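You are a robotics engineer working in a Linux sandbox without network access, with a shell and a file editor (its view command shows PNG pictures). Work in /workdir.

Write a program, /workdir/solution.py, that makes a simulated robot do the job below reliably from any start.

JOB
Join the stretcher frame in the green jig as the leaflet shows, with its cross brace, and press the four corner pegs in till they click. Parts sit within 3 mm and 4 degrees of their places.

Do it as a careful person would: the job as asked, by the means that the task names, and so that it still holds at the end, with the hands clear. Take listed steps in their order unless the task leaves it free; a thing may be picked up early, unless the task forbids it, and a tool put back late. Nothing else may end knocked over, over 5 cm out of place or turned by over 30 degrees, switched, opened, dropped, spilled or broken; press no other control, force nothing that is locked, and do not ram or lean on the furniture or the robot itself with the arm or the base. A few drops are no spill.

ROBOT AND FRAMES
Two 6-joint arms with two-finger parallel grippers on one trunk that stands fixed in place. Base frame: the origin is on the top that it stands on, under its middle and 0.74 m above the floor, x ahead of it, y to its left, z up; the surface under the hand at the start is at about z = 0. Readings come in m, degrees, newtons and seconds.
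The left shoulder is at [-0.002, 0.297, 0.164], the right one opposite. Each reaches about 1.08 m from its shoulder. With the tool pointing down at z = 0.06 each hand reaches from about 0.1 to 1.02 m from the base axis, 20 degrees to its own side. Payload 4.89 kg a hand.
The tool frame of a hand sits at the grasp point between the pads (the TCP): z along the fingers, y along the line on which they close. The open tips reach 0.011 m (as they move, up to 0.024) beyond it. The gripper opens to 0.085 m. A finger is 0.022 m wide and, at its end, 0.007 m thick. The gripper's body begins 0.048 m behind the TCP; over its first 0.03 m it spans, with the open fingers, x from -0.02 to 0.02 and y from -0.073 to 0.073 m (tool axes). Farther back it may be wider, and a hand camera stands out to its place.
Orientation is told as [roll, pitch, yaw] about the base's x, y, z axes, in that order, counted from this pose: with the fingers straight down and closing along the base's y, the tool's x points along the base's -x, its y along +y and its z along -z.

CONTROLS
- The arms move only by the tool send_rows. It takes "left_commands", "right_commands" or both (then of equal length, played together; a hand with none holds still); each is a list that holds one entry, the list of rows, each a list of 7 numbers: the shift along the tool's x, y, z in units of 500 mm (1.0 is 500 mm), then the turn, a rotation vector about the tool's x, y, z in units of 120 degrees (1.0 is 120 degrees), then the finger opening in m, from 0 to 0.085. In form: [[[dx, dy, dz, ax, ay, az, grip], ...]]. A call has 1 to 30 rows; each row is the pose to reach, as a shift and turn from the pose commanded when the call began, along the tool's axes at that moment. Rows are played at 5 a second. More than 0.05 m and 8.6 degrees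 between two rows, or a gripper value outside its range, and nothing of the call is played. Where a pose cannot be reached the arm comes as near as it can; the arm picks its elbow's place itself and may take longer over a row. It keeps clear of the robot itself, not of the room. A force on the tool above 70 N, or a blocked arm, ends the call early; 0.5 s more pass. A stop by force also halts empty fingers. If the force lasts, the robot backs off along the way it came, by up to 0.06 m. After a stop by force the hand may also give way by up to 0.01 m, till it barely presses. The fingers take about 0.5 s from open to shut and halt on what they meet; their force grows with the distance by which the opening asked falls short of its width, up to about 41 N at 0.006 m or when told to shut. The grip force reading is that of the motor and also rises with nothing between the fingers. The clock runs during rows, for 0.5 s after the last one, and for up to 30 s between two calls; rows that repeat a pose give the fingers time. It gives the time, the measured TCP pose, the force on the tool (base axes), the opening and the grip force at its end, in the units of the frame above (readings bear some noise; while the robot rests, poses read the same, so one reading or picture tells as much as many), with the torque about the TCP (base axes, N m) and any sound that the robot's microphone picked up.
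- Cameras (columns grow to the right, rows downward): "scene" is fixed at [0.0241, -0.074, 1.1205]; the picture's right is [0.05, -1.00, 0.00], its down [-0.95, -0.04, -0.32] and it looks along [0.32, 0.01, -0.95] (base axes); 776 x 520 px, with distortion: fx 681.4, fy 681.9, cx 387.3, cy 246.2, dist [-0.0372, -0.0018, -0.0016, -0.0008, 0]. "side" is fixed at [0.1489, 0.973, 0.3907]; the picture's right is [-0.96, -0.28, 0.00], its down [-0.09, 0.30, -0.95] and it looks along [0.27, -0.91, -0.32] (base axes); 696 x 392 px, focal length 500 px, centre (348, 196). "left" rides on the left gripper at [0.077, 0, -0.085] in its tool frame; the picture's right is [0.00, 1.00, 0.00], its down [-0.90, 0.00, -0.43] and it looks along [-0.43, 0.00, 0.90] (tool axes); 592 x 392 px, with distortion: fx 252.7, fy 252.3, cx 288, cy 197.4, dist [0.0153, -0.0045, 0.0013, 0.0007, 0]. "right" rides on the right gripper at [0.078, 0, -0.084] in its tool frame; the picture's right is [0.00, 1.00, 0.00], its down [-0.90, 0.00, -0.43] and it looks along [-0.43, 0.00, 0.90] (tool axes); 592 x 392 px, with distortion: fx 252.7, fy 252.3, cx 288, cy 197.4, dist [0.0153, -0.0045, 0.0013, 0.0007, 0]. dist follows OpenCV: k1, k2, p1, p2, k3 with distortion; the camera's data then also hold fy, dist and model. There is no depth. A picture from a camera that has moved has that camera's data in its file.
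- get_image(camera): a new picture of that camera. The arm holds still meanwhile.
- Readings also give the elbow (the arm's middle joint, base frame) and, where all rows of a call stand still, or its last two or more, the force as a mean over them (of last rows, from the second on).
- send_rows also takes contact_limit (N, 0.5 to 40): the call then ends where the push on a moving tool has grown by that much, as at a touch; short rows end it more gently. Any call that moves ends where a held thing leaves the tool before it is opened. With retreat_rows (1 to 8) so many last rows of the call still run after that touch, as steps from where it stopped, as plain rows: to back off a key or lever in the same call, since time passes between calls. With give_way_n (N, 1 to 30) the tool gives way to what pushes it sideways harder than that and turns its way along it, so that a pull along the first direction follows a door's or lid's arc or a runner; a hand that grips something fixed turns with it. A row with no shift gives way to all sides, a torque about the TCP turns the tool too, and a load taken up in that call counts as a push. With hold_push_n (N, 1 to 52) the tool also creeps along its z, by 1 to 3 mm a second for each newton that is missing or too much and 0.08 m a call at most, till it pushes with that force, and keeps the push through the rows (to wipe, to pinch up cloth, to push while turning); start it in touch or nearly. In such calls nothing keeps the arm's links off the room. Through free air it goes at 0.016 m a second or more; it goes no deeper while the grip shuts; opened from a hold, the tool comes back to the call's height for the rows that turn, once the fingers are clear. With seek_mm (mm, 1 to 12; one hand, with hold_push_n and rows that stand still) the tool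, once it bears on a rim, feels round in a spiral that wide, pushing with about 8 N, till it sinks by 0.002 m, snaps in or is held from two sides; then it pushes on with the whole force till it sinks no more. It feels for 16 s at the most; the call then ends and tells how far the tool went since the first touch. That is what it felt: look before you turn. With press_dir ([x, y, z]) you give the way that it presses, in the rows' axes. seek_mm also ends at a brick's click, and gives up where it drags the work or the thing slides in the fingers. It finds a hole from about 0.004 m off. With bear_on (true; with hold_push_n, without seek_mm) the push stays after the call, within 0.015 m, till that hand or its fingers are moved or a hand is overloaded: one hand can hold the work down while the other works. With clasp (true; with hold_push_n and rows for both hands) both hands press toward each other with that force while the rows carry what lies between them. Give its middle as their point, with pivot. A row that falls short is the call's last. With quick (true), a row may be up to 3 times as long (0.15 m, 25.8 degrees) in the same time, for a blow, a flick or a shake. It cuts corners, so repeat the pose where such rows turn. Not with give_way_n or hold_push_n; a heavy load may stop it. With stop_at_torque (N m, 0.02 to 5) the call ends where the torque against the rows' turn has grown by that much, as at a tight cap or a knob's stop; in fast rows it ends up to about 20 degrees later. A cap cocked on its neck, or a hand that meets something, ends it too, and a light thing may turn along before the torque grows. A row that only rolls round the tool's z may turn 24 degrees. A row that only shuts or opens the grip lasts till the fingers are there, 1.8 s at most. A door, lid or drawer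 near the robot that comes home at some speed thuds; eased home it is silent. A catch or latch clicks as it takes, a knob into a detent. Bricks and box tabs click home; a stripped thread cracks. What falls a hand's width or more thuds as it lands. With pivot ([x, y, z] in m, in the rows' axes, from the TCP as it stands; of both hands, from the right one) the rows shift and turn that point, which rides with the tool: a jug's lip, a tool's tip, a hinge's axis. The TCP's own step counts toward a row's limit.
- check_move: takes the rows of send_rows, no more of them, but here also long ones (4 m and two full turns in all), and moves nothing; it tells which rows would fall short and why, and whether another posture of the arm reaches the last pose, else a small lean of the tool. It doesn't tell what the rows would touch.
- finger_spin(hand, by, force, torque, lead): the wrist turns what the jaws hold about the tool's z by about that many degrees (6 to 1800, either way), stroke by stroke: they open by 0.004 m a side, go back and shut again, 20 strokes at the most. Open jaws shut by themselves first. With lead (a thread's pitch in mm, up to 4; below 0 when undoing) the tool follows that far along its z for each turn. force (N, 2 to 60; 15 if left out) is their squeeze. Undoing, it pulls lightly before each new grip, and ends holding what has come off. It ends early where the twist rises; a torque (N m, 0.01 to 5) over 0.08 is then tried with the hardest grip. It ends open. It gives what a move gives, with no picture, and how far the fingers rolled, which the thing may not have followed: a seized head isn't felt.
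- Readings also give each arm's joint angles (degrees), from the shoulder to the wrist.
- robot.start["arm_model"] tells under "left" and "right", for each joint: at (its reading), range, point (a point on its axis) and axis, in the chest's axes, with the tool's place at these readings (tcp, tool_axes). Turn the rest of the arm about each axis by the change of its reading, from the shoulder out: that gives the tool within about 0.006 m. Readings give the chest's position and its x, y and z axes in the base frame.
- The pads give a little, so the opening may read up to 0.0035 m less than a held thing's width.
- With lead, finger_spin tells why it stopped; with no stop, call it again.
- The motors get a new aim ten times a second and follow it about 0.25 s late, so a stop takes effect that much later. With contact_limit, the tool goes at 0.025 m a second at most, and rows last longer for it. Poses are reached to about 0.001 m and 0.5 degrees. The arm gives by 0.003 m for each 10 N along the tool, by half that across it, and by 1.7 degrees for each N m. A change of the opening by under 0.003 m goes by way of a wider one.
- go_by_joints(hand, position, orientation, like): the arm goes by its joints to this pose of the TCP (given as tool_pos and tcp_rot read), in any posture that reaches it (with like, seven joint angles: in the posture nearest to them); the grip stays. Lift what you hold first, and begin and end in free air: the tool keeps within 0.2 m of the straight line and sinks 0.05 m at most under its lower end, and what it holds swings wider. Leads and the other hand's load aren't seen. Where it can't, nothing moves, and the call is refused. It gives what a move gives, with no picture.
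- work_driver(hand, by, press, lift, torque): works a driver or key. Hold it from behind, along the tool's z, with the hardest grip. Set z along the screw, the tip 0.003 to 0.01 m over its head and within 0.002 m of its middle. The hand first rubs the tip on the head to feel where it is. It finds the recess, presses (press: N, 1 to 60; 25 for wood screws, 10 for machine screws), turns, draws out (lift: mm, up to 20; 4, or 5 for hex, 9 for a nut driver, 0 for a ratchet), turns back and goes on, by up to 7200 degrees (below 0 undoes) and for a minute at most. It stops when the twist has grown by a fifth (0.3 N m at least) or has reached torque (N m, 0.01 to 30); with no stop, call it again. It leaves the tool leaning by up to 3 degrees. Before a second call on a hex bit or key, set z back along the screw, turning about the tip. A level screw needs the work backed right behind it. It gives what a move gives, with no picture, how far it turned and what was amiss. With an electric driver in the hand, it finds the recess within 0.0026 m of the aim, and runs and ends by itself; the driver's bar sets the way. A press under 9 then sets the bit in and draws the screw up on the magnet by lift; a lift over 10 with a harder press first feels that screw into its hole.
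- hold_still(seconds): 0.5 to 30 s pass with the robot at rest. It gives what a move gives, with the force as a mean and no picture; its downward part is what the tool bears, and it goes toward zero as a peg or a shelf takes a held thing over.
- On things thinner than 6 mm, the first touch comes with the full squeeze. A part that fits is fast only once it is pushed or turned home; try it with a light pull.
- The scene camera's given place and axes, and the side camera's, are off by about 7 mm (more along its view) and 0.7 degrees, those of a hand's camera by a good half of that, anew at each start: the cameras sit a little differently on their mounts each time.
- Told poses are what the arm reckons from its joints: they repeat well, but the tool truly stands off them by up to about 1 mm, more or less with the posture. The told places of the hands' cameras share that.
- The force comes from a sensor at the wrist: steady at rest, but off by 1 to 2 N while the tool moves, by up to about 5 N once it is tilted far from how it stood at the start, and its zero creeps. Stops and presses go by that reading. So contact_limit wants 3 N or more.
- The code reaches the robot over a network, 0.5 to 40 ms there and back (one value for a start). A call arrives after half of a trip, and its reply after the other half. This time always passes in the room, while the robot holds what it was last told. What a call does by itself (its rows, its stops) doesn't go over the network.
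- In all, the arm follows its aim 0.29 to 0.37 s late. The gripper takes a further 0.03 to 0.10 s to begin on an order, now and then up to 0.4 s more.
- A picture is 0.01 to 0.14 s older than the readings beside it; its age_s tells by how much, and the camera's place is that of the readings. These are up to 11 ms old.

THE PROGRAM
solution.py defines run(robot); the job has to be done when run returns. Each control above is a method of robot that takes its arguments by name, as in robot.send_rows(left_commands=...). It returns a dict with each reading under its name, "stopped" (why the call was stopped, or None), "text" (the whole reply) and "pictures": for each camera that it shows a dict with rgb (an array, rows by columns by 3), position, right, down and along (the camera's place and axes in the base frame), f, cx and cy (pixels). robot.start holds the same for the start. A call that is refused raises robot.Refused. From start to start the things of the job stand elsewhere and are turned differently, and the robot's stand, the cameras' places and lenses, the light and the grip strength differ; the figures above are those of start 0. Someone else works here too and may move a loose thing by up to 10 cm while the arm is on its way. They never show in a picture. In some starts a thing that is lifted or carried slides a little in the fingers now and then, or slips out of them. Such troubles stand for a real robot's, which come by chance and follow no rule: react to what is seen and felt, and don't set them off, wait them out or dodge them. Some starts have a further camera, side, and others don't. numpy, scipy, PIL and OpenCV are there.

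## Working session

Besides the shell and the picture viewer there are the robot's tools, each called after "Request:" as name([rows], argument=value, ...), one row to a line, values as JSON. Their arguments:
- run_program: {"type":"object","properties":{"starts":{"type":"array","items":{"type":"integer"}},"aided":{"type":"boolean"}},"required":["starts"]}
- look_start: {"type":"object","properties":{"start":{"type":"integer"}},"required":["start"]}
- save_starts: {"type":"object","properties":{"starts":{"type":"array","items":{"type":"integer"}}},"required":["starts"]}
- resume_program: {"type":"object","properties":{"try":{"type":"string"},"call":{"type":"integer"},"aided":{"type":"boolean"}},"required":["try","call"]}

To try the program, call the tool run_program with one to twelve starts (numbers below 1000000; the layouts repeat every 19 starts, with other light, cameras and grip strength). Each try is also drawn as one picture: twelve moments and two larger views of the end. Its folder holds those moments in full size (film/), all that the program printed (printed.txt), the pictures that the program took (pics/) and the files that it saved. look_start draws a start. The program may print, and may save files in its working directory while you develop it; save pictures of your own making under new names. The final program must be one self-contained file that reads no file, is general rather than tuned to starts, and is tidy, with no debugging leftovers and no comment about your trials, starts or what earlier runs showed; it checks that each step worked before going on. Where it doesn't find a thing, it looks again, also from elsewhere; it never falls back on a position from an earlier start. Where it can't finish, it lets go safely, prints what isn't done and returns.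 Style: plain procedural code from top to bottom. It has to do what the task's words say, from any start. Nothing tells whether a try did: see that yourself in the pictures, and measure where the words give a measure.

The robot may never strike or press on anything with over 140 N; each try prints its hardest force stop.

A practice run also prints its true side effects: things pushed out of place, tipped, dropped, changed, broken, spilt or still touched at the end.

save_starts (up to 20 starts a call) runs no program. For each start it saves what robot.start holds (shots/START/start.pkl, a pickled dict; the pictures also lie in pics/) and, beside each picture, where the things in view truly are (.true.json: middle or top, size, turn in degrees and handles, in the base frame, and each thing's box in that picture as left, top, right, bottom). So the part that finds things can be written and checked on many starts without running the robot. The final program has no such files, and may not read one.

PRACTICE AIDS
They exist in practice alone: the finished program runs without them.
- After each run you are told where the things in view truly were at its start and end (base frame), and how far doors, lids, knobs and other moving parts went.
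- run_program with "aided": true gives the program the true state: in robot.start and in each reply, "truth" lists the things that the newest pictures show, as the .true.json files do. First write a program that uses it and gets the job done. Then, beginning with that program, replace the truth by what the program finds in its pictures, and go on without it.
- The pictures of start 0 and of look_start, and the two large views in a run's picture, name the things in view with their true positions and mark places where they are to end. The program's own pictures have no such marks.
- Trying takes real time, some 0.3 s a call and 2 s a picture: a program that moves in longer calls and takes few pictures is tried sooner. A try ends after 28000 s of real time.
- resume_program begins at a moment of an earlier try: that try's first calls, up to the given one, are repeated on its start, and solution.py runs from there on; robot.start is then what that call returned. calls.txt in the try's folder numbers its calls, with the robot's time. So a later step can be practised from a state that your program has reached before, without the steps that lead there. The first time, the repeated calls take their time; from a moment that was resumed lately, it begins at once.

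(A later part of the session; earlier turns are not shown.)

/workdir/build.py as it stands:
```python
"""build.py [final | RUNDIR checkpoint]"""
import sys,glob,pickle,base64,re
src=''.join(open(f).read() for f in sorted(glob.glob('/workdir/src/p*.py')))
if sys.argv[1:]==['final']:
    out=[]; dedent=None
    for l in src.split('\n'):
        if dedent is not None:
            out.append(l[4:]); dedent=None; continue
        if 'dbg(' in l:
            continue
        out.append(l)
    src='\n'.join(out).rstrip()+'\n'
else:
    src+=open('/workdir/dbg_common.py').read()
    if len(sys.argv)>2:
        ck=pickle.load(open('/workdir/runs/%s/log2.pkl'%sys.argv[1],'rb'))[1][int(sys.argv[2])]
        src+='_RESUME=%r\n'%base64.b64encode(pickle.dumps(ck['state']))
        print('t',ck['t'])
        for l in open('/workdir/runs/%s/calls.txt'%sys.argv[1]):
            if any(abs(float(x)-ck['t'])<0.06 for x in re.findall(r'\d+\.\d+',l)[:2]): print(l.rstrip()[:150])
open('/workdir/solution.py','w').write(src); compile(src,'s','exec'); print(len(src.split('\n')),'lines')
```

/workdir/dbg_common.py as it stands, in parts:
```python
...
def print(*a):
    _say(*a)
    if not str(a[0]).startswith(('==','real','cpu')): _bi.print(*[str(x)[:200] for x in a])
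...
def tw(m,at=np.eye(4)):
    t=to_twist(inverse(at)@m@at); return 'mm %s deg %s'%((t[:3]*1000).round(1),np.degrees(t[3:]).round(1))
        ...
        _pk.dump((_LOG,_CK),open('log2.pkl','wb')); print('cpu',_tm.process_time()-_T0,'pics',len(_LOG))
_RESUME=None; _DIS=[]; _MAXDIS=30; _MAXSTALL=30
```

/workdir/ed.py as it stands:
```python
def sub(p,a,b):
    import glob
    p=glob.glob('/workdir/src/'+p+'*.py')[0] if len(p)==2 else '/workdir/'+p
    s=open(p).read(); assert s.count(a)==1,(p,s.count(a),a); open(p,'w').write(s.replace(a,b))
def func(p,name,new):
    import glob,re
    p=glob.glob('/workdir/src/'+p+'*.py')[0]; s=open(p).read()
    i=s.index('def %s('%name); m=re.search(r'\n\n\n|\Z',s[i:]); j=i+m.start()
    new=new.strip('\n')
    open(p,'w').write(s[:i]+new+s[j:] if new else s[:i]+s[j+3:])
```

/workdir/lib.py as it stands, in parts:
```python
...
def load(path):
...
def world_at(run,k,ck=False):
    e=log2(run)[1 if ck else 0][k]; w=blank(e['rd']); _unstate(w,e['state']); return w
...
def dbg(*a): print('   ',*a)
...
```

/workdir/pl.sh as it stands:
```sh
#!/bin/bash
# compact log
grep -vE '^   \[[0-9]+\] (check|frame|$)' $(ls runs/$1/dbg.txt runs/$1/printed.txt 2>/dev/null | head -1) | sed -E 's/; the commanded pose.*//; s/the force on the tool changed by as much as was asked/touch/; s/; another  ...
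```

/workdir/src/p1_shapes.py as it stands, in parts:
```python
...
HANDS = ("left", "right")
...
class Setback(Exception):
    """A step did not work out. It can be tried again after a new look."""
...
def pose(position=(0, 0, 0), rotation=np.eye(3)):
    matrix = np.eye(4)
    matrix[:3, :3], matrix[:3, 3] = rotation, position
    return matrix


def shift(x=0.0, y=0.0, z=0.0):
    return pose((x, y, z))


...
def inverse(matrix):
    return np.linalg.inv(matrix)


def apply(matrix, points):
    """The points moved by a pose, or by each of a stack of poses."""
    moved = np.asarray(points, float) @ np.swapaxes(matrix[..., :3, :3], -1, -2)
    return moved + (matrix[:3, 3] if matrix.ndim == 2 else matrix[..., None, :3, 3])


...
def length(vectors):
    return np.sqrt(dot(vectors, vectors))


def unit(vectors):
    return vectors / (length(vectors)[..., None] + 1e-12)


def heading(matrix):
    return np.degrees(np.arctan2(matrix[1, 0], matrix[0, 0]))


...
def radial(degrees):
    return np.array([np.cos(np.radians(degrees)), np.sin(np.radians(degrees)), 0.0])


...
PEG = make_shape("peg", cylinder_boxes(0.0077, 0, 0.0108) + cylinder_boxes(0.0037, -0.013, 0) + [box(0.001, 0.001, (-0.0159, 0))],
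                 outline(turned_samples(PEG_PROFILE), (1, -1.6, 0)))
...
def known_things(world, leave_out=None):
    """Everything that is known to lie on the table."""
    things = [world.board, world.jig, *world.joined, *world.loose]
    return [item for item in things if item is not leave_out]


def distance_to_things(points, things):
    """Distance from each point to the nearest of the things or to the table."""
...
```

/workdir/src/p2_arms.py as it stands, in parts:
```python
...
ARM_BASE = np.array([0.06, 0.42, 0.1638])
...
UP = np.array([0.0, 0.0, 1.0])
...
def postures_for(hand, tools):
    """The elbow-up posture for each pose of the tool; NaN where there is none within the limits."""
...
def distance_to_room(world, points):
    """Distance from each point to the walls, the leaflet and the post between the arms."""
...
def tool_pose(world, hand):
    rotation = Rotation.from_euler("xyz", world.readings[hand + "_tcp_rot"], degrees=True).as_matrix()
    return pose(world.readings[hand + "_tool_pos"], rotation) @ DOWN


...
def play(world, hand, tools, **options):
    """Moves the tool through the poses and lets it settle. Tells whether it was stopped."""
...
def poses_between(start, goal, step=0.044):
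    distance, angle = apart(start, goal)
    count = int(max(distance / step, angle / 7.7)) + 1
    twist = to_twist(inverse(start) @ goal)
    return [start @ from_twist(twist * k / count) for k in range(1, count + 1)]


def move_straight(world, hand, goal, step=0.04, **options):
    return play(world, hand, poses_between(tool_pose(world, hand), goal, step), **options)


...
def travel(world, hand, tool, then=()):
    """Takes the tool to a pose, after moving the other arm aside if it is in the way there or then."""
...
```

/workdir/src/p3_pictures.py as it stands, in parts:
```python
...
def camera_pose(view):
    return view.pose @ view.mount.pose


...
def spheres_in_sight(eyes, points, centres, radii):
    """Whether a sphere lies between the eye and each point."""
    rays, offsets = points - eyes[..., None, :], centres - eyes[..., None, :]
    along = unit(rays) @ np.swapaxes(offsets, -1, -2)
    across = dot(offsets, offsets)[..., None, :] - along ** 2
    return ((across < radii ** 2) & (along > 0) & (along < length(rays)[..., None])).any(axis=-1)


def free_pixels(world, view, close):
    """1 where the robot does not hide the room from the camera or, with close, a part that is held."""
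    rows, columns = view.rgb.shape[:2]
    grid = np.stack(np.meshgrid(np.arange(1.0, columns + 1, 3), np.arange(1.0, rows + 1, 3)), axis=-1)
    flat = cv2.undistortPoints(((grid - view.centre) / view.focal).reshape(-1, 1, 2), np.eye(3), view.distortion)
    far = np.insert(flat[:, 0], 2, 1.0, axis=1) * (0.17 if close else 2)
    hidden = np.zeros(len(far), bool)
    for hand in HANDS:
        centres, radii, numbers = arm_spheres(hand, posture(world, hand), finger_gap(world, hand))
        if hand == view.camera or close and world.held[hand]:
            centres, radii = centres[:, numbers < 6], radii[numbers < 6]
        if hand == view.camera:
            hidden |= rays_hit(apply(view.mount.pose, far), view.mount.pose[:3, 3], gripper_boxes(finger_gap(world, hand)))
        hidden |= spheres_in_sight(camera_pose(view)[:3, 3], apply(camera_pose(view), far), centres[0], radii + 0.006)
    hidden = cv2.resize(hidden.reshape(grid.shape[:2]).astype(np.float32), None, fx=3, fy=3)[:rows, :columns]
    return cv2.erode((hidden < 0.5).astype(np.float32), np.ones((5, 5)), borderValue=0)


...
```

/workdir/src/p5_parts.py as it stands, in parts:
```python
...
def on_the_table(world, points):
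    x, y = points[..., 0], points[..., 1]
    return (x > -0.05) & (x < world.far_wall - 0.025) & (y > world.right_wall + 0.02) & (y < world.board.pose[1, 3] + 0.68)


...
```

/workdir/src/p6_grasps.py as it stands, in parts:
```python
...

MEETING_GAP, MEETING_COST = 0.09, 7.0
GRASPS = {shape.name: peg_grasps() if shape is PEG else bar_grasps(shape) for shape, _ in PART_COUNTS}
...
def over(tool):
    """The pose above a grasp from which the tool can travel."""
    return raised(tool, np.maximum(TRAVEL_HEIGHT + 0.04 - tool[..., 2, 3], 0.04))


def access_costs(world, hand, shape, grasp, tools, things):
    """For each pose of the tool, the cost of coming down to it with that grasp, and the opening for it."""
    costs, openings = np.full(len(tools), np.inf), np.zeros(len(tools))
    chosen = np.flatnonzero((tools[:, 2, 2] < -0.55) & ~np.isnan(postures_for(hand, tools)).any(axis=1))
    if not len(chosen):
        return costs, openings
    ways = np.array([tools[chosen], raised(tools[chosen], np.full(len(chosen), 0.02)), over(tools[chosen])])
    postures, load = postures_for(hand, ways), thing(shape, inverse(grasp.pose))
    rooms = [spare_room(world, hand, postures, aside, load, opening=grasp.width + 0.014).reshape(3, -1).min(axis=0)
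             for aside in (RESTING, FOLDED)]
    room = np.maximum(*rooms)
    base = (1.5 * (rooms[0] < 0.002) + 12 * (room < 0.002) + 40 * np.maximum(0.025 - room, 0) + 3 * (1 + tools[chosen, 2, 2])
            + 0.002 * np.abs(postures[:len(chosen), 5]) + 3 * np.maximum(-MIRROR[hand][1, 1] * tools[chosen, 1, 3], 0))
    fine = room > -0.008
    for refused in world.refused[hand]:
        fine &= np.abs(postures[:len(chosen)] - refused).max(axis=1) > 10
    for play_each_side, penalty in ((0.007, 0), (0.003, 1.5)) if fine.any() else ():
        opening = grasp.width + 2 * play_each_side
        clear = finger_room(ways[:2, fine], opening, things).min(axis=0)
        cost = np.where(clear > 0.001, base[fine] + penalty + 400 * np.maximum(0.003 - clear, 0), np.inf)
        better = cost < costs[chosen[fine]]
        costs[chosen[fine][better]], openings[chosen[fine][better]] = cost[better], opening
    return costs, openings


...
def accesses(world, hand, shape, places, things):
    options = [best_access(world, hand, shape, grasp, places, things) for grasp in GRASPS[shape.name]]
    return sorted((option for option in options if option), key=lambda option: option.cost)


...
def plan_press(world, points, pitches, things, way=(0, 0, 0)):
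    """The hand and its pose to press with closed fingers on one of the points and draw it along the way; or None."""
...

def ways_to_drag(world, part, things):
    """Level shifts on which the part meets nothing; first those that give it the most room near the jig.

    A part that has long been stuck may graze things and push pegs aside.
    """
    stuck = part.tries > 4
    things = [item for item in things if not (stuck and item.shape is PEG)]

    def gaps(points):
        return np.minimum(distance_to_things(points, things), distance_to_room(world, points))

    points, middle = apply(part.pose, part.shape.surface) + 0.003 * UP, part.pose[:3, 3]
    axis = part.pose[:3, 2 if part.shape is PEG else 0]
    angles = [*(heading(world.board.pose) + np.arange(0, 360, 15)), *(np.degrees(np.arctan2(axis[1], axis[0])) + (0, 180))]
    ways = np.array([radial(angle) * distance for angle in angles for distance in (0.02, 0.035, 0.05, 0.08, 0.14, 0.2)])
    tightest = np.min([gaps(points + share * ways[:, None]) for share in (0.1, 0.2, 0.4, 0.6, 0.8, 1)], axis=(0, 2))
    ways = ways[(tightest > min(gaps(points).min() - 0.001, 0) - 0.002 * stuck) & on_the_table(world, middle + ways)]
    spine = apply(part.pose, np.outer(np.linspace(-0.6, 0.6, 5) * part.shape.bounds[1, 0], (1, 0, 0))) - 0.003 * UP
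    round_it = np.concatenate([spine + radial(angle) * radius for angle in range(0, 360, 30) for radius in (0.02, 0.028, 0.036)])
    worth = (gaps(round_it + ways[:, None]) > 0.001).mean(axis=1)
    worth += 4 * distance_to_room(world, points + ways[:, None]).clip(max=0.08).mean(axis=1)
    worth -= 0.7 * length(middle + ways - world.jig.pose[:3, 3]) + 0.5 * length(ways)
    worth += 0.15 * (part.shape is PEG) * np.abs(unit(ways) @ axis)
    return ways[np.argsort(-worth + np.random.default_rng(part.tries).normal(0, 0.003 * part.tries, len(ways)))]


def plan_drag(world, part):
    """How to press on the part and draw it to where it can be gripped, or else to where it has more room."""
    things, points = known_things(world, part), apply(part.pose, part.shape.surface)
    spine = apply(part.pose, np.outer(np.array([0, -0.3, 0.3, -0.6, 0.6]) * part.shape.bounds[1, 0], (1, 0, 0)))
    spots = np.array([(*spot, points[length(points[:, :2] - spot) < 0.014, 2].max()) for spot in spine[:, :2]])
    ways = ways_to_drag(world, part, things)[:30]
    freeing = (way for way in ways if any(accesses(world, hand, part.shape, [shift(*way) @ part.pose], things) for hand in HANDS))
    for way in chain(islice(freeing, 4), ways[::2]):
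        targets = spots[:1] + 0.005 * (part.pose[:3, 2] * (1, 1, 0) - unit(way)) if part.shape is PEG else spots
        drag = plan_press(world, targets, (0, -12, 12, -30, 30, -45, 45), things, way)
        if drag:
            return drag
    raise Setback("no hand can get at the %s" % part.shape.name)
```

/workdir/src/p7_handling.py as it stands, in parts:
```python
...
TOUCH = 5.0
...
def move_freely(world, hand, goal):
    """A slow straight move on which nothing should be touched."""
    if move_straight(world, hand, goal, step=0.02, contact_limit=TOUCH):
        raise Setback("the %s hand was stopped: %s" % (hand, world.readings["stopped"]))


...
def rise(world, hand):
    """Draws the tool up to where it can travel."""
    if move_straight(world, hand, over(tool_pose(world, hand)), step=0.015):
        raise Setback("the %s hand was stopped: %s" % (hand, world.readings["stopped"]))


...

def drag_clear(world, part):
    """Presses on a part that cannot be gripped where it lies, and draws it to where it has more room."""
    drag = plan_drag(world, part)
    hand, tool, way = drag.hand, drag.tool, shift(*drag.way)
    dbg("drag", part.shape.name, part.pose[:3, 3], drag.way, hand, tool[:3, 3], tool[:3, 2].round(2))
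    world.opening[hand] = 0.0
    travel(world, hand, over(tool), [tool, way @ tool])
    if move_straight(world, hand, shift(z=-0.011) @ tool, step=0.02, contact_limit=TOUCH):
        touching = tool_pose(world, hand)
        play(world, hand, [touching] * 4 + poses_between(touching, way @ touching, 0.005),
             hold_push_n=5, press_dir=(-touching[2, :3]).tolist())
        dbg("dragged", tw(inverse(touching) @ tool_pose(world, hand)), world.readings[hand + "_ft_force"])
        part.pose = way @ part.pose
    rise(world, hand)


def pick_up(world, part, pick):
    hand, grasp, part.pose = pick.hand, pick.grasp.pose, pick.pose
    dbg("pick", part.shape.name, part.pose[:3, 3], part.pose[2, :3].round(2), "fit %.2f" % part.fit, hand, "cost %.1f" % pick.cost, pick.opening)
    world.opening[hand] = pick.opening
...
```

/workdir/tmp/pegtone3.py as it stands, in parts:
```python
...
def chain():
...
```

```bash
cd /workdir; cat > tmp/e6.py <<'EOF'
from ed import *
func('p6','ways_to_drag','''
def ways_to_drag(world, part, things):
    """Level shifts on which the part meets nothing; first those that give it the most room near the jig.

    A part that has long been stuck may graze things and push pegs aside.
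    """
    stuck = part.tries > 4
    things = [item for item in things if not (stuck and item.shape is PEG)]

    def room(points):
        return np.minimum(distance_to_room(world, points), length(np.abs(points[..., :2]) - ARM_BASE[:2]) - 0.08)

    def gaps(points):
        return np.minimum(distance_to_things(points, things), room(points))

    points, middle = apply(part.pose, part.shape.surface) + 0.003 * UP, part.pose[:3, 3]
    angles = [*(heading(world.board.pose) + np.arange(0, 360, 15)), heading(part.pose), heading(part.pose) + 180]
    distances = (0.05, 0.07) if part.shape is PEG else (0.02, 0.035, 0.05, 0.08, 0.14, 0.2)
    ways = np.array([radial(angle) * distance for angle, distance in product(angles, distances)])
    tightest = np.min([gaps(points + share * ways[:, None]) for share in (0.1, 0.2, 0.4, 0.6, 0.8, 1)], axis=(0, 2))
    ways = ways[(tightest > min(gaps(points).min() - 0.001, 0) - 0.002 * stuck) & on_the_table(world, middle + ways)]
    spine = apply(part.pose, np.outer(np.linspace(-0.6, 0.6, 5) * part.shape.bounds[1, 0], (1, 0, 0))) - 0.003 * UP
    round_it = np.concatenate([spine + radial(angle) * radius for angle in range(0, 360, 30) for radius in (0.02, 0.028, 0.036)])
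    worth = (gaps(round_it + ways[:, None]) > 0.001).mean(axis=1) + 4 * room(points + ways[:, None]).clip(max=0.08).mean(axis=1)
    worth -= 0.7 * length(middle + ways - world.jig.pose[:3, 3]) + 0.5 * length(ways)
    return ways[np.argsort(-worth + np.random.default_rng(part.tries).normal(0, 0.003 * part.tries, len(ways)))]
''')
func('p6','plan_drag','''
def plan_drag(world, part):
    """How to bring the part to where it can be gripped, or else to where it has more room.

    The closed fingers press on a bar and draw it; a peg they push from behind.
    """
    things, points = known_things(world, part), apply(part.pose, part.shape.surface)
    spine = apply(part.pose, np.outer(np.array([0, -0.3, 0.3, -0.6, 0.6]) * part.shape.bounds[1, 0], (1, 0, 0)))
    spots = [(*spot, points[length(points[:, :2] - spot) < 0.014, 2].max()) for spot in spine[:, :2]]
    ways = ways_to_drag(world, part, things)[:30]
    freeing = (way for way in ways if any(access.cost < TIGHT_COST for hand in HANDS for access in
                                          accesses(world, hand, part.shape, [shift(*way) @ part.pose], things)))
    for way in chain(islice(freeing, 6), ways):
        if part.shape is PEG:
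            spots = (*part.pose[:2, 3], points[:, 2].min() + 0.003) - np.outer((0.022, 0.028, 0.034), unit(way))
        drag = plan_press(world, spots, (0, -12, 12, -30, 30, -45, 45), things + [part] * (part.shape is PEG), way)
        if drag:
            return drag
    raise Setback("no hand can get at the %s" % part.shape.name)
''')
sub('p6','MEETING_GAP, MEETING_COST = 0.09, 7.0','MEETING_GAP, MEETING_COST, TIGHT_COST = 0.09, 7.0, 12.0')
sub('p6','+ 12 * (room < 0.002)','+ TIGHT_COST * (room < 0.002)')
func('p7','drag_clear','''
def drag_clear(world, part):
    """Slides a part that cannot be gripped where it lies to where it has more room."""
    drag = plan_drag(world, part)
    hand, tool, way = drag.hand, drag.tool, shift(*drag.way)
    dbg("drag", part.shape.name, part.pose[:3, 3], drag.way, hand, tool[:3, 3], tool[:3, 2].round(2), "cost %.1f" % drag.cost)
    world.opening[hand] = 0.0
    travel(world, hand, over(tool), [tool, way @ tool])
    if part.shape is PEG:
        move_freely(world, hand, tool)
        move_freely(world, hand, way @ tool)
    elif move_straight(world, hand, shift(z=-0.011) @ tool, step=0.02, contact_limit=TOUCH):
        touching = tool_pose(world, hand)
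        play(world, hand, [touching] * 4 + poses_between(touching, way @ touching, 0.005),
             hold_push_n=5, press_dir=(-touching[2, :3]).tolist())
        dbg("dragged", tw(inverse(touching) @ tool_pose(world, hand)), world.readings[hand + "_ft_force"])
    part.pose = way @ part.pose
    rise(world, hand)
''')
sub('p3','''            centres, radii = centres[:, numbers < 6], radii[numbers < 6]
''','''            centres, radii, numbers = centres[:, numbers < 6], radii[numbers < 6], numbers[numbers < 6]
''')
sub('p3','''        hidden |= spheres_in_sight(camera_pose(view)[:3, 3], apply(camera_pose(view), far), centres[0], radii + 0.006)''','''        radii = radii + np.where(numbers > 0, 0.006, -0.004)
        hidden |= spheres_in_sight(camera_pose(view)[:3, 3], apply(camera_pose(view), far), centres[0], radii)''')
EOF
python tmp/e6.py; cat > tmp/t6.py <<'EOF'
from lib import *
for ck in (0,3):
    w=world_at('024_start43',ck,True); w.refused={h:[] for h in HANDS}
    p=w.loose[0]; t=time.time(); d=plan_drag(w,p)
    print('  drag',d.way,d.hand,d.tool[:3,3],d.tool[:3,2].round(2),d.tool[:3,1].round(2),'%.1f'%d.cost,'cpu %.1f'%(time.time()-t),postures_for(d.hand,d.tool).round())
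    for way in ways_to_drag(w,p,known_things(w,p))[:14]:
        pts=apply(p.pose,PEG.surface)
        spots=(*p.pose[:2, 3], pts[:, 2].min() + 0.003) - np.outer((0.022, 0.028, 0.034), unit(way))
        d=plan_press(w,spots,(0,-12,12,-30,30,-45,45),known_things(w),way)
        print(way,d and (d.hand,round(d.cost,1),d.tool[:3,2].round(2)),[round(min([a.cost for a in accesses(w,h,PEG,[shift(*way)@p.pose],known_things(w,p))],default=99),1) for h in HANDS])
EOF
python tmp/t6.py
```

```text
  drag [0.0182 0.0676 0.    ] left [ 0.1353 -0.3264  0.029 ] [-0.13 -0.48 -0.87] [ 0.97 -0.26  0.  ] 24.9 cpu 1.7 [[ 68.  40.  98. 163.  73. -33.]]
[0.0182 0.0676 0.    ] ('left', np.float64(24.9), array([-0.13, -0.48, -0.87])) [np.float64(2.6), np.float64(10.4)]
[0.   0.05 0.  ] ('right', np.float64(14.3), array([-0.18, -0.68, -0.71])) [np.float64(2.6), 99]
[0.013  0.0483 0.    ] ('left', np.float64(24.9), array([-0.13, -0.48, -0.87])) [np.float64(2.6), np.float64(24.3)]
[0.025  0.0433 0.    ] ('left', np.float64(11.5), array([-0.35, -0.35, -0.87])) [np.float64(2.6), np.float64(24.2)]
[-0.0129  0.0483  0.    ] ('left', np.float64(13.2), array([-0.  , -0.5 , -0.87])) [np.float64(2.7), 99]
[0.0001 0.07   0.    ] ('right', np.float64(14.3), array([-0.18, -0.68, -0.71])) [np.float64(2.6), np.float64(24.1)]
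[-0.0181  0.0676  0.    ] ('left', np.float64(13.2), array([-0.  , -0.5 , -0.87])) [np.float64(2.6), np.float64(24.3)]
[-0.032   0.0623  0.    ] ('left', np.float64(13.3), array([-0.48, -0.13, -0.87])) [np.float64(2.6), 99]
[-0.025   0.0433  0.    ] ('left', np.float64(26.6), array([ 0.13, -0.48, -0.87])) [np.float64(3.0), 99]
[-0.0229  0.0445  0.    ] ('left', np.float64(14.5), array([-0.  , -0.5 , -0.87])) [np.float64(3.0), 99]
[-0.0349  0.0607  0.    ] ('right', np.float64(13.3), array([-0.68, -0.18, -0.71])) [np.float64(2.6), 99]
[-0.0495  0.0495  0.    ] ('left', np.float64(12.7), array([-0.5 ,  0.  , -0.87])) [np.float64(3.0), 99]
[-0.0353  0.0354  0.    ] ('left', np.float64(26.3), array([-0.61,  0.35, -0.71])) [np.float64(3.5), 99]
[0.0354 0.0353 0.    ] ('right', np.float64(12.2), array([-0.61, -0.35, -0.71])) [np.float64(2.7), 99]
  drag [0.0182 0.0676 0.    ] right [ 0.1392 -0.3214  0.0275] [-0.35 -0.61 -0.71] [-0.87  0.5   0.  ] 12.7 cpu 1.8 [[ 29.  -4. 150. 105. 111. -23.]]
[0.0182 0.0676 0.    ] ('right', np.float64(12.7), array([-0.35, -0.61, -0.71])) [np.float64(3.4), np.float64(24.9)]
[0.025  0.0433 0.    ] ('left', np.float64(11.4), array([-0.35, -0.35, -0.87])) [np.float64(3.5), np.float64(21.2)]
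[0.013  0.0483 0.    ] ('right', np.float64(12.7), array([-0.35, -0.61, -0.71])) [np.float64(3.5), np.float64(21.1)]
[0.0001 0.07   0.    ] ('right', np.float64(14.8), array([-0.5 , -0.5 , -0.71])) [np.float64(3.7), np.float64(25.0)]
[0.   0.05 0.  ] ('right', np.float64(14.8), array([-0.5 , -0.5 , -0.71])) [np.float64(3.5), 99]
[-0.0129  0.0483  0.    ] ('right', np.float64(13.7), array([-0.68, -0.18, -0.71])) [np.float64(3.6), 99]
[-0.0181  0.0676  0.    ] ('right', np.float64(13.7), array([-0.68, -0.18, -0.71])) [np.float64(4.2), np.float64(25.3)]
[-0.025   0.0433  0.    ] ('right', np.float64(11.7), array([-0.68, -0.18, -0.71])) [np.float64(3.8), 99]
[-0.0349  0.0607  0.    ] ('right', np.float64(11.7), array([-0.68, -0.18, -0.71])) [np.float64(4.5), 99]
[-0.0266  0.0424  0.    ] ('right', np.float64(11.6), array([-0.68, -0.18, -0.71])) [np.float64(3.8), 99]
[-0.0372  0.0593  0.    ] ('right', np.float64(11.6), array([-0.68, -0.18, -0.71])) [np.float64(4.5), 99]
[-0.0495  0.0495  0.    ] ('right', np.float64(11.5), array([-0.61, -0.35, -0.71])) [np.float64(5.1), 99]
[-0.0353  0.0354  0.    ] ('left', np.float64(13.9), array([-0.68,  0.18, -0.71])) [np.float64(4.1), 99]
[0.0351 0.0606 0.    ] ('left', np.float64(11.4), array([-0.35, -0.35, -0.87])) [np.float64(4.4), 99]
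```

```bash
cd /workdir; cat > tmp/e7.py <<'EOF'
from ed import *
func('p6','plan_drag','''
def plan_drag(world, part):
    """How to bring the part to where it can be gripped, or else to where it has more room.

    The closed fingers press on a bar and draw it; a peg they push from behind.
    """
    things, points = known_things(world, part), apply(part.pose, part.shape.surface)
    spine = apply(part.pose, np.outer(np.array([0, -0.3, 0.3, -0.6, 0.6]) * part.shape.bounds[1, 0], (1, 0, 0)))
    spots = [(*spot, points[length(points[:, :2] - spot) < 0.014, 2].max()) for spot in spine[:, :2]]
    ways = ways_to_drag(world, part, things)[:30]
    freeing = (way for way in ways if any(access.cost < TIGHT_COST for hand in HANDS for access in
                                          accesses(world, hand, part.shape, [shift(*way) @ part.pose], things)))
    for group in (islice(freeing, 4), ways[:4], ways[4:]):
        drags = []
        for rank, way in enumerate(group):
            if part.shape is PEG:
                spots = (*part.pose[:2, 3], points[:, 2].min() + 0.003) - np.outer((0.022, 0.028, 0.034), unit(way))
            drag = plan_press(world, spots, (0, -12, 12, -30, 30, -45, 45), things + [part] * (part.shape is PEG), way)
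            drags += [(drag.cost + 1.5 * rank, drag)] if drag else []
        if drags:
            return min(drags, key=lambda option: option[0])[1]
    raise Setback("no hand can get at the %s" % part.shape.name)
''')
EOF
python tmp/e7.py; sed -i 's/_MAXDIS=30/_MAXDIS=70/' dbg_common.py; python build.py 022_start43 29
```

```text
t 849.2
529 849.2 s send_rows
2085 lines
```

Request:
resume_program(try="022_start43", call=529)

```text
start 43: the program ran to its end; ended at 1193 s after 233 calls; force stops 0; side effects: none; picture: runs/025_start43/film.png
truly, at the start (base frame, m): stretcher jig middle [0.293, 0.002, 0.028], turned 179.0 degrees; long stretcher bar middle [0.359, 0.25, 0.023], turned 0.0 degrees; short stretcher bar middle [0.359, -0.154, 0.023], turned 0.0 degrees; long stretcher bar middle [0.256, 0.322, 0.023], turned -176.0 degrees; short stretcher bar middle [0.491, -0.382, 0.009], turned -176.0 degrees; cross brace middle [0.401, 0.457, 0.021], turned -52.0 degrees; corner peg middle [0.229, -0.403, 0.014], turned 83.0 degrees; corner peg middle [0.198, -0.148, 0.014], turned 76.0 degrees; corner peg middle [0.139, -0.309, 0.008], turned 27.0 degrees; corner peg middle [0.512, -0.31, 0.028], turned -42.0 degrees
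truly, at the end (base frame, m): stretcher jig middle [0.293, 0.002, 0.028], turned 179.0 degrees; long stretcher bar middle [0.294, 0.087, 0.043], turned -1.0 degrees; short stretcher bar middle [0.404, -0.001, 0.043], turned 89.0 degrees; long stretcher bar middle [0.291, -0.084, 0.043], turned -1.0 degrees; short stretcher bar middle [0.182, 0.004, 0.043], turned 89.0 degrees; cross brace middle [0.293, 0.002, 0.043], turned 89.0 degrees; corner peg middle [0.405, 0.085, 0.049], turned -173.0 degrees; corner peg middle [0.183, 0.09, 0.05], turned 105.0 degrees; corner peg middle [0.18, -0.081, 0.049], turned -164.0 degrees; corner peg middle [0.402, -0.086, 0.05], turned -8.0 degrees; stretcher leaflet middle [0.631, 0.029, 0.133], turned -90.0 degrees
PLAY-SHORT t: 894.7 | left_tool_pos: [0.1367, -0.3211, 0.0898] | left_tcp_rot: [-0.3, -30.0, -134.8] | left_ft_force: [-0.5, 0.5, 0.0] | left_moment: [-0.04, -0.08, 0.03] | left_finger_gap: 0.0 | left_grip_force
Setback: the left arm fell short.
PLAY-SHORT t: 928.7 | left_tool_pos: [0.1373, -0.321, 0.0902] | left_tcp_rot: [-0.1, -30.2, -134.7] | left_ft_force: [-0.4, -0.2, 0.2] | left_moment: [0.05, -0.07, 0.0] | left_finger_gap: 0.0 | left_grip_force: 
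Setback: the left arm fell short.
Setback: the left hand was stopped: stopped in row 2 (left hand): the force on the tool changed by as much as was asked; the commanded pose now lies on the row's line, as far along as the tool got.
The frame is joined, and its four pegs are pressed home.
```

```bash
cd /workdir; ./pl.sh 025_start43 230 | grep -v DISAGREES | head -60; grep PLAY-SHORT runs/025_start43/dbg.txt | cut -c400-800
```

```text
== ck 0 t 849.2 cpu 0 pics 0 joined 8 loose 1 {}
 [863] pick peg [ 0.139 -0.3105 0.0077] [-1. -0. 0.] fit 0.99 left cost 21.7 0.03
 [867] pick peg [ 0.139 -0.3105 0.0077] [1. 0. 0.] fit 0.99 left cost 22.0 0.03
 [871] pick peg [ 0.139 -0.3105 0.0077] [-0.97 -0.26 0. ] fit 0.99 left cost 25.3 0.022
 [875] drag peg [ 0.139 -0.3105 0.0077] [0.025 0.0433 0. ] left [ 0.1363 -0.3212 0.029 ] [-0.35 -0.35 -0.87] cost 11.3
PLAY-SHORT t: 894.7 | left_tool_pos: [0.1367, -0.3211, 0.0898] | left_tcp_rot: [-0.3, -30.0, -134.8] | left_ft_force: [-0.5, 0.5, 0.0] | left_moment: [-0.04, -0.08, 0.03] | left_finger_gap: 0.0 | left_grip_force: 28.3 | left_joint
Setback: the left arm fell short.
== ck 1 t 894.7 cpu 16 pics 2 joined 8 loose 1 {}
 [911] drag peg [ 0.1391 -0.3104 0.0077] [0.025 0.0433 0. ] left [ 0.1364 -0.3211 0.029 ] [-0.35 -0.35 -0.87] cost 11.3
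PLAY-SHORT t: 928.7 | left_tool_pos: [0.1373, -0.321, 0.0902] | left_tcp_rot: [-0.1, -30.2, -134.7] | left_ft_force: [-0.4, -0.2, 0.2] | left_moment: [0.05, -0.07, 0.0] | left_finger_gap: 0.0 | left_grip_force: 30.4 | left_joint a
Setback: the left arm fell short.
== ck 2 t 928.7 cpu 23 pics 4 joined 8 loose 1 {}
 [945] drag peg [ 0.1391 -0.3102 0.0077] [-0.0129 0.0483 0. ] left [ 0.1463 -0.3254 0.029 ] [-0. -0.5 -0.87] cost 13.3
 [954] drag peg [ 0.1391 -0.3102 0.0077] [-0.0129 0.0483 0. ] left [ 0.1509 -0.3316 0.029 ] [-0.13 -0.48 -0.87] cost 14.9
 [963] drag peg [ 0.1391 -0.3102 0.0077] [-0.0181 0.0676 0. ] left [ 0.1581 -0.3372 0.029 ] [-0.5 0. -0.87] cost 13.5
Setback: the left hand was stopped: stopped in row 2 (left hand): touch
== ck 3 t 989.3 cpu 48 pics 6 joined 8 loose 1 {}
 [1006] not confirmed peg [ 0.1391 -0.3102 0.0077] None 6
 [1006] found peg [ 0.1327 -0.2981 0.0077] [ 1. -0. 0.] 0.99
== ck 4 t 1005.9 cpu 48 pics 8 joined 8 loose 1 {}
 [1006] searched for peg [ 0.1391 -0.3102 0.0077] found
== ck 5 t 1005.9 cpu 48 pics 8 joined 8 loose 1 {}
 [1023] pick peg [ 0.1325 -0.2979 0.0077] [-1. -0. 0.] fit 1.00 left cost 8.9 0.03
 [1032] drag peg [ 0.1325 -0.2979 0.0077] [0.0182 0.0676 0. ] left [ 0.1312 -0.3147 0.029 ] [-0.25 -0.43 -0.87] cost 12.6
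== ck 6 t 1057.1 cpu 58 pics 10 joined 8 loose 1 {}
 [1079] not confirmed peg [ 0.1507 -0.2303 0.0077] None 10
 [1079] found peg [ 0.1572 -0.2768 0.0074] [ 0.95 -0. 0.3 ] 0.98
== ck 7 t 1078.6 cpu 59 pics 12 joined 8 loose 1 {}
 [1079] searched for peg [ 0.1507 -0.2303 0.0077] found
== ck 8 t 1078.6 cpu 59 pics 12 joined 8 loose 1 {}
 [1089] pick peg [ 0.1575 -0.2765 0.0074] [-0.95 -0. 0.3 ] fit 0.98 left cost 6.8 0.022
 [1103] hover 0.99 44 mm [-0.2 -0.1 -0.3] deg [0. 0. 0.]
== ck 9 t 1114.5 cpu 64 pics 15 joined 8 loose 0 {'left': 'peg'}
 [1114] held 15 [0.91 0.77 0.77 0.78 0.73] 12 mm [-1.3 -1.2 -0.5] deg [ 0.1 -0.1 -0. ]
 [1114] meet [ 0.215 -0.0311 0.1487] [[ 28. -9. 149. 157. 44. -6.]] [[ 25. 10. 113. 75. 55. -101.]]
 [1131] held 16 [0.91 0.79 0.77 0.8 0.73] 12 mm [ 0.1 0. -0.1] deg [-0. -0.1 -0. ]
 [1131] taker sees [ 0.82 35. ] mm [-0.3 -0.6 -0.4] deg [-0.3 0.6 0. ]
 [1134] taker sees [ 0.7 38. ] mm [-0.4 0.3 -0.5] deg [ 0.2 1. -0.1]
 [1138] forces [-1.0, -0.9, 0.4] [1.5, -1.4, 0.7]
== ck 10 t 1147.8 cpu 66 pics 19 joined 8 loose 0 {'right': 'peg'}
 [1148] held 19 [0.75 0.6 0.59 0.67 0.64] 24 mm [-0.9 -0.3 0.1] deg [-0.2 -0.6 0.6]
 [1148] place right [0.111 0.0855 0.018 ] cost 0.1 0.03 [[ 49. -7. 140. 132. 90. 5.]]
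 [1152] held 20 [0.93 0.65 0.67 0.72 0.81] 26 mm [0.5 0.3 0. ] deg [-0. 0.4 -0. ]
 [1154] held 21 [0.78 0.82 0.77 0.74 0.75] 32 mm [-0.3 -0.3 0.1] deg [ 0. -0.3 0. ]
 [1154] correction mm [0.1 0.4 0.3] deg [ 0. 0.1 -0.1]
 [1164] lowered [0.1 0.1 2.9] [1.8, -1.1, -1.1] [0.15, 0.21, 0.01] stopped in row 8 ( None
 [1175] lowered [0.8 0.5 7.9] [1.7, -1.3, 1.4] [0.07, 0.12, 0.01] stopped in row 9 ( snap
== ck 11 t 1176.6 cpu 67 pics 22 joined 9 loose 0 {}
 [1188] jig 22 [0.2928 0.0014 0.034 ] 178.9 [ 0.86 318. ]
== ck 12 t 1188.1 cpu 68 pics 24 joined 9 loose 0 {}
The frame is joined, and its four pegs are pressed home.
real 522 {'check_move': (102, 86), 'send_rows': (104, 338), 'get_image': (24, 27), 'hold_still': (3, 4)} 03:48:19
cpu 67.65272254199999 pics 24
 arm would meet the robot's body; short by 0.021 m and 0.0 degrees) | right_tool_pos: [-0.1108, -0.1664, 0.705] | right_tcp_rot: [-0.4, -0.1, 97.8] | right_ft_force: [0.9, -0.2, -0.8] | right_moment: [0.05, 0.13, 0.01] | right_finger_gap: 0.0851 | right_grip_force: 0.0 | right_joint angles: [98.3, 2.1, 0.0, 21.9, 24.1, 90.4, 0.5] | right_elbow:
 would meet the robot's body; short by 0.022 m and 0.0 degrees) | right_tool_pos: [-0.1108, -0.1664, 0.705] | right_tcp_rot: [-0.4, -0.1, 97.8] | right_ft_force: [1.6, -0.5, -0.3] | right_moment: [0.07, 0.23, -0.01] | right_finger_gap: 0.0851 | right_grip_force: 0.1 | right_joint angles: [98.3, 2.1, 0.0, 21.9, 24.1, 90.4, 0.5] | right_elbow: [0
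```

```bash
cd /workdir; ls runs/023_start43; head -c 3000 runs/023_start43/printed.txt; ls -t tmp/*.py | head -20; grep -h "DISAGREES" runs/02[2-5]*/dbg.txt | sed 's/.*\] row/row/' | sed 's/[0-9.]\+/N/g' | cut -c1-110 | sort | uniq -c | sort -rn | head
```

```text
calls.txt
dbg.txt
film
film.png
printed.txt
probe.pkl
solution.py
every row is in reach
tmp/e7.py
tmp/t6.py
tmp/e6.py
tmp/t5.py
tmp/t3.py
tmp/e5.py
tmp/t4.py
tmp/e4.py
tmp/t2.py
tmp/e3.py
tmp/e2.py
tmp/t1.py
tmp/e1.py
tmp/v13.py
tmp/v12.py
tmp/v11.py
tmp/v10.py
tmp/v9.py
tmp/v8.py
tmp/v7.py
     54 row N: the arm would meet the robot's body; short by N m and N degrees; no clear posture reaches the last pose
     20 row N: the arm would meet the robot's body; short by N m and N degrees; another posture of the arm reaches the
     17 row N: the arm would meet the other arm; short by N m and N degrees; no clear posture reaches the last pose fr
      8 row N: the arm would meet the other arm; short by N m and N degrees; another posture of the arm reaches the la
```

View /workdir/runs/025_start43/film.png

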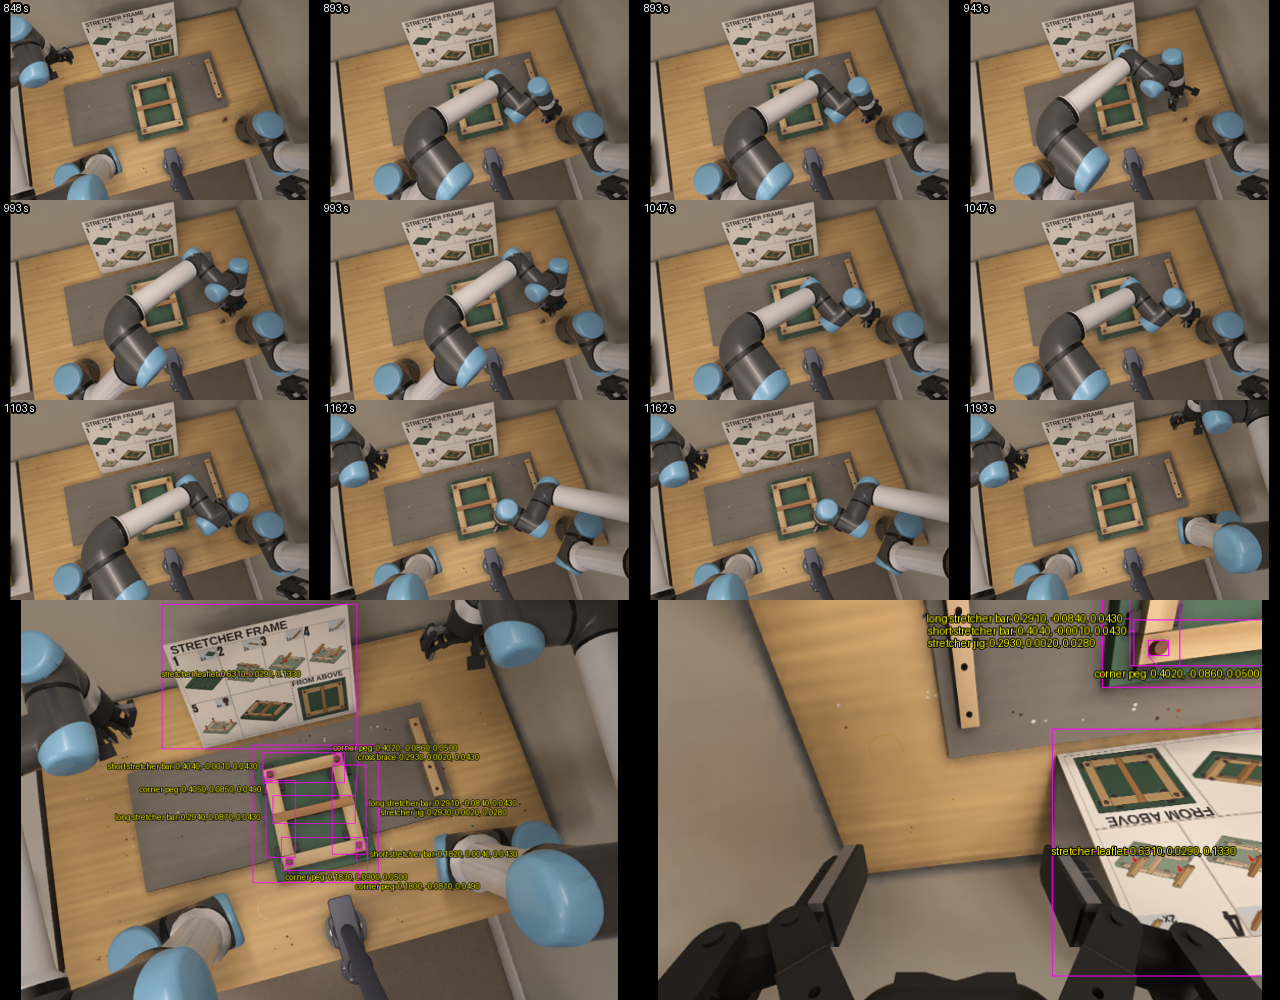

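```bash
cd /workdir; tail -32 runs/023_start43/solution.py | cut -c1-220; cat tmp/v13.py; python - <<'EOF'
import pickle
d=pickle.load(open('/workdir/runs/023_start43/probe.pkl','rb')); print(type(d),len(d)); print(d[0] if isinstance(d,list) else list(d)[:3])
EOF
```

```text
    finally:
        print('real %.0f'%(_tm.time()-t0),{k:(a,round(b)) for k,(a,b) in _TIMES.items()},_tm.strftime('%H:%M:%S',_tm.gmtime(t0)))
        _pk.dump((_LOG,_CK),open('log2.pkl','wb')); print('cpu',_tm.process_time()-_T0,'pics',len(_LOG))
_RESUME=None; _DIS=[]; _MAXDIS=30; _MAXSTALL=30
_RESUME=b'gASVcw0AAAAAAAB9lCiMB29wZW5pbmeUfZQojARsZWZ0lIwWbnVtcHkuX2NvcmUubXVsdGlhcnJheZSMBnNjYWxhcpSTlIwFbnVtcHmUjAVkdHlwZZSTlIwCZjiUiYiHlFKUKEsDjAE8lE5OTkr/////Sv////9LAHSUYkMIukkMAiuHlj+UhpRSlIwFcmlnaHSURz+1wo9cKPXDdY

def run(robot):
    world = Record(robot=robot, readings=robot.start, opening=dict.fromkeys(HANDS, WIDE_OPEN),
                   held=dict.fromkeys(HANDS), heard="", joined=[], loose=[], lost=[], room_margin=0.035,
                   refused={hand: [] for hand in HANDS}, calibration=[], surveyed=False, frame_in_doubt=False)
    restore(world)
    rng=np.random.default_rng(0); out=[]
    world.opening['left']=0.022
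    travel(world,'left',shift(0.28,-0.2,0.15)@DOWN)
    for aside in (FOLDED,RESTING):
        if aside is RESTING:
            travel(world,'left',shift(0.28,0.05,0.15)@DOWN); go_to_posture(world,'right',RESTING)
        n=0
        while n<(150 if aside is FOLDED else 70):
            R=turn('z',rng.uniform(0,360))@turn('y',rng.choice([0,0,-15,15,-30,30,45,-45]))@DOWN
            c=np.array([0.06,-0.42,0]) if aside is FOLDED and rng.random()<0.75 else np.array([0.0,0,0]); d=radial(rng.uniform(-10,90) if c[1] else rng.uniform(-60,60))
            z=rng.choice([0.025,0.025,0.1])
            T=np.array([shift(*(c+d*r+(0,0,z)))@R for r in np.arange(0.28,0.05,-0.004)])
            P=postures_for('left',T); room=spare_room(world,'left',P,opening=0.022)
            if room[0]<0.02 or room.min()>-0.02 or np.isnan(P).any() or ((P<JOINT_LOW)|(P>JOINT_HIGH)).any(): continue
            k=np.argmax(room<0.035) if room[0]>0.035 else 0
            T=T[max(k-1,0):][:20]; 
            lead=arm_links('left',np.linspace(posture(world,'left'),postures_for('left',T[0])[0],10)[1:-1])[0]
            try: text=robot.check_move(**as_rows(world,'left',tool_pose(world,'left'),[*lead,*T]))['text']
            except robot.Refused: continue
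            out.append((posture(world,'right'),T,text)); n+=1
    _pk.dump(out,open('probe.pkl','wb')); print(out[0][2])
from lib import *
import lib
lib.robot_agrees=lambda *a:True
w=world_at('022_start56',31,True); held=w.held['left']
places=[w.jig.pose@s@shift(z=PEG_STANDING) for s in free_seats(w,PEG)]
m=plan_meeting(w,'left',PEG,grasp_of(held),accesses(w,'right',PEG,places,known_things(w)))
goal=postures_for('right',m.pose@m.taken@shift(z=-MEETING_GAP))[0]; start=posture(w,'right')
print(start.round(),goal.round(),posture(w,'left').round())
P=np.linspace(start,goal,16); print((travel_room(w,'right',P)*1000).round()); print((spare_room(w,'right',P)*1000).round()); print(arm_links('right',P)[0][:,:3,3].round(2)[::3])
print(find_route(w,'right',goal) is None, sum(1 for _ in possible_routes(w,'right',start,goal)))
<class 'list'> 220
(array([97.92276057,  2.25416691, 21.45944434, 23.61382573, 89.89978597,
        0.12276057]), array([[[ 0.56466265,  0.75820498, -0.32600813,  0.3370338 ],
        [ 0.65662477, -0.65201626, -0.37910249, -0.46064815],
        [-0.5       ,  0.        , -0.8660254 ,  0.025     ],
        [ 0.        ,  0.        ,  0.        ,  1.        ]],

       [[ 0.56466265,  0.75820498, -0.32600813,  0.33307618],
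        [ 0.65662477, -0.65201626, -0.37910249, -0.46006746],
        [-0.5       ,  0.        , -0.8660254 ,  0.025     ],
        [ 0.        ,  0.        ,  0.        ,  1.        ]],

       [[ 0.56466265,  0.75820498, -0.32600813,  0.32911855],
        [ 0.65662477, -0.65201626, -0.37910249, -0.45948677],
        [-0.5       ,  0.        , -0.8660254 ,  0.025     ],
        [ 0.        ,  0.        ,  0.        ,  1.        ]],

       [[ 0.56466265,  0.75820498, -0.32600813,  0.32516093],
        [ 0.65662477, -0.65201626, -0.37910249, -0.45890608],
        [-0.5       ,  0.        , -0.8660254 ,  0.025     ],
        [ 0.        ,  0.        ,  0.        ,  1.        ]],

       [[ 0.56466265,  0.75820498, -0.32600813,  0.3212033 ],
        [ 0.65662477, -0.65201626, -0.37910249, -0.45832539],
        [-0.5       ,  0.        , -0.8660254 ,  0.025     ],
        [ 0.        ,  0.        ,  0.        ,  1.        ]],

       [[ 0.56466265,  0.75820498, -0.32600813,  0.31724567],
        [ 0.65662477, -0.65201626, -0.37910249, -0.45774471],
        [-0.5       ,  0.        , -0.8660254 ,  0.025     ],
        [ 0.        ,  0.        ,  0.        ,  1.        ]],

       [[ 0.56466265,  0.75820498, -0.32600813,  0.31328805],
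        [ 0.65662477, -0.65201626, -0.37910249, -0.45716402],
        [-0.5       ,  0.        , -0.8660254 ,  0.025     ],
        [ 0.        ,  0.        ,  0.        ,  1.        ]],

       [[ 0.56466265,  0.75820498, -0.32600813,  0.30933042],
        [ 0.65662477, -0.65201626, -0.37910249, -0.45658333],
        [-0.5       ,  0.        , -0.8660254 ,  0.025     ],
        [ 0.        ,  0.        ,  0.        ,  1.        ]],

       [[ 0.56466265,  0.75820498, -0.32600813,  0.3053728 ],
        [ 0.65662477, -0.65201626, -0.37910249, -0.45600264],
        [-0.5       ,  0.        , -0.8660254 ,  0.025     ],
        [ 0.        ,  0.        ,  0.        ,  1.        ]],

       [[ 0.56466265,  0.75820498, -0.32600813,  0.30141517],
        [ 0.65662477, -0.65201626, -0.37910249, -0.45542196],
        [-0.5       ,  0.        , -0.8660254 ,  0.025     ],
        [ 0.        ,  0.        ,  0.        ,  1.        ]],

       [[ 0.56466265,  0.75820498, -0.32600813,  0.29745755],
        [ 0.65662477, -0.65201626, -0.37910249, -0.45484127],
        [-0.5       ,  0.        , -0.8660254 ,  0.025     ],
        [ 0.        ,  0.        ,  0.        ,  1.        ]],

       [[ 0.56466265,  0.75820498, -0.32600813,  0.29349992],
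        [ 0.65662477, -0.65201626, -0.37910249, -0.45426058],
        [-0.5       ,  0.        , -0.8660254 ,  0.025     ],
        [ 0.        ,  0.        ,  0.        ,  1.        ]],

       [[ 0.56466265,  0.75820498, -0.32600813,  0.28954229],
        [ 0.65662477, -0.65201626, -0.37910249, -0.45367989],
        [-0.5       ,  0.        , -0.8660254 ,  0.025     ],
        [ 0.        ,  0.        ,  0.        ,  1.        ]],

       [[ 0.56466265,  0.75820498, -0.32600813,  0.28558467],
        [ 0.65662477, -0.65201626, -0.37910249, -0.4530992 ],
        [-0.5       ,  0.        , -0.8660254 ,  0.025     ],
        [ 0.        ,  0.        ,  0.        ,  1.        ]],

       [[ 0.56466265,  0.75820498, -0.32600813,  0.28162704],
        [ 0.65662477, -0.65201626, -0.37910249, -0.45251852],
        [-0.5       ,  0.        , -0.8660254 ,  0.025     ],
        [ 0.        ,  0.        ,  0.        ,  1.        ]],

       [[ 0.56466265,  0.75820498, -0.32600813,  0.27766942],
        [ 0.65662477, -0.65201626, -0.37910249, -0.45193783],
        [-0.5       ,  0.        , -0.8660254 ,  0.025     ],
        [ 0.        ,  0.        ,  0.        ,  1.        ]],

       [[ 0.56466265,  0.75820498, -0.32600813,  0.27371179],
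        [ 0.65662477, -0.65201626, -0.37910249, -0.45135714],
        [-0.5       ,  0.        , -0.8660254 ,  0.025     ],
        [ 0.        ,  0.        ,  0.        ,  1.        ]],

       [[ 0.56466265,  0.75820498, -0.32600813,  0.26975417],
        [ 0.65662477, -0.65201626, -0.37910249, -0.45077645],
        [-0.5       ,  0.        , -0.8660254 ,  0.025     ],
        [ 0.        ,  0.        ,  0.        ,  1.        ]],

       [[ 0.56466265,  0.75820498, -0.32600813,  0.26579654],
        [ 0.65662477, -0.65201626, -0.37910249, -0.45019577],
        [-0.5       ,  0.        , -0.8660254 ,  0.025     ],
        [ 0.        ,  0.        ,  0.        ,  1.        ]],

       [[ 0.56466265,  0.75820498, -0.32600813,  0.26183891],
        [ 0.65662477, -0.65201626, -0.37910249, -0.44961508],
        [-0.5       ,  0.        , -0.8660254 ,  0.025     ],
        [ 0.        ,  0.        ,  0.        ,  1.        ]]]), 'every row is in reach')
```

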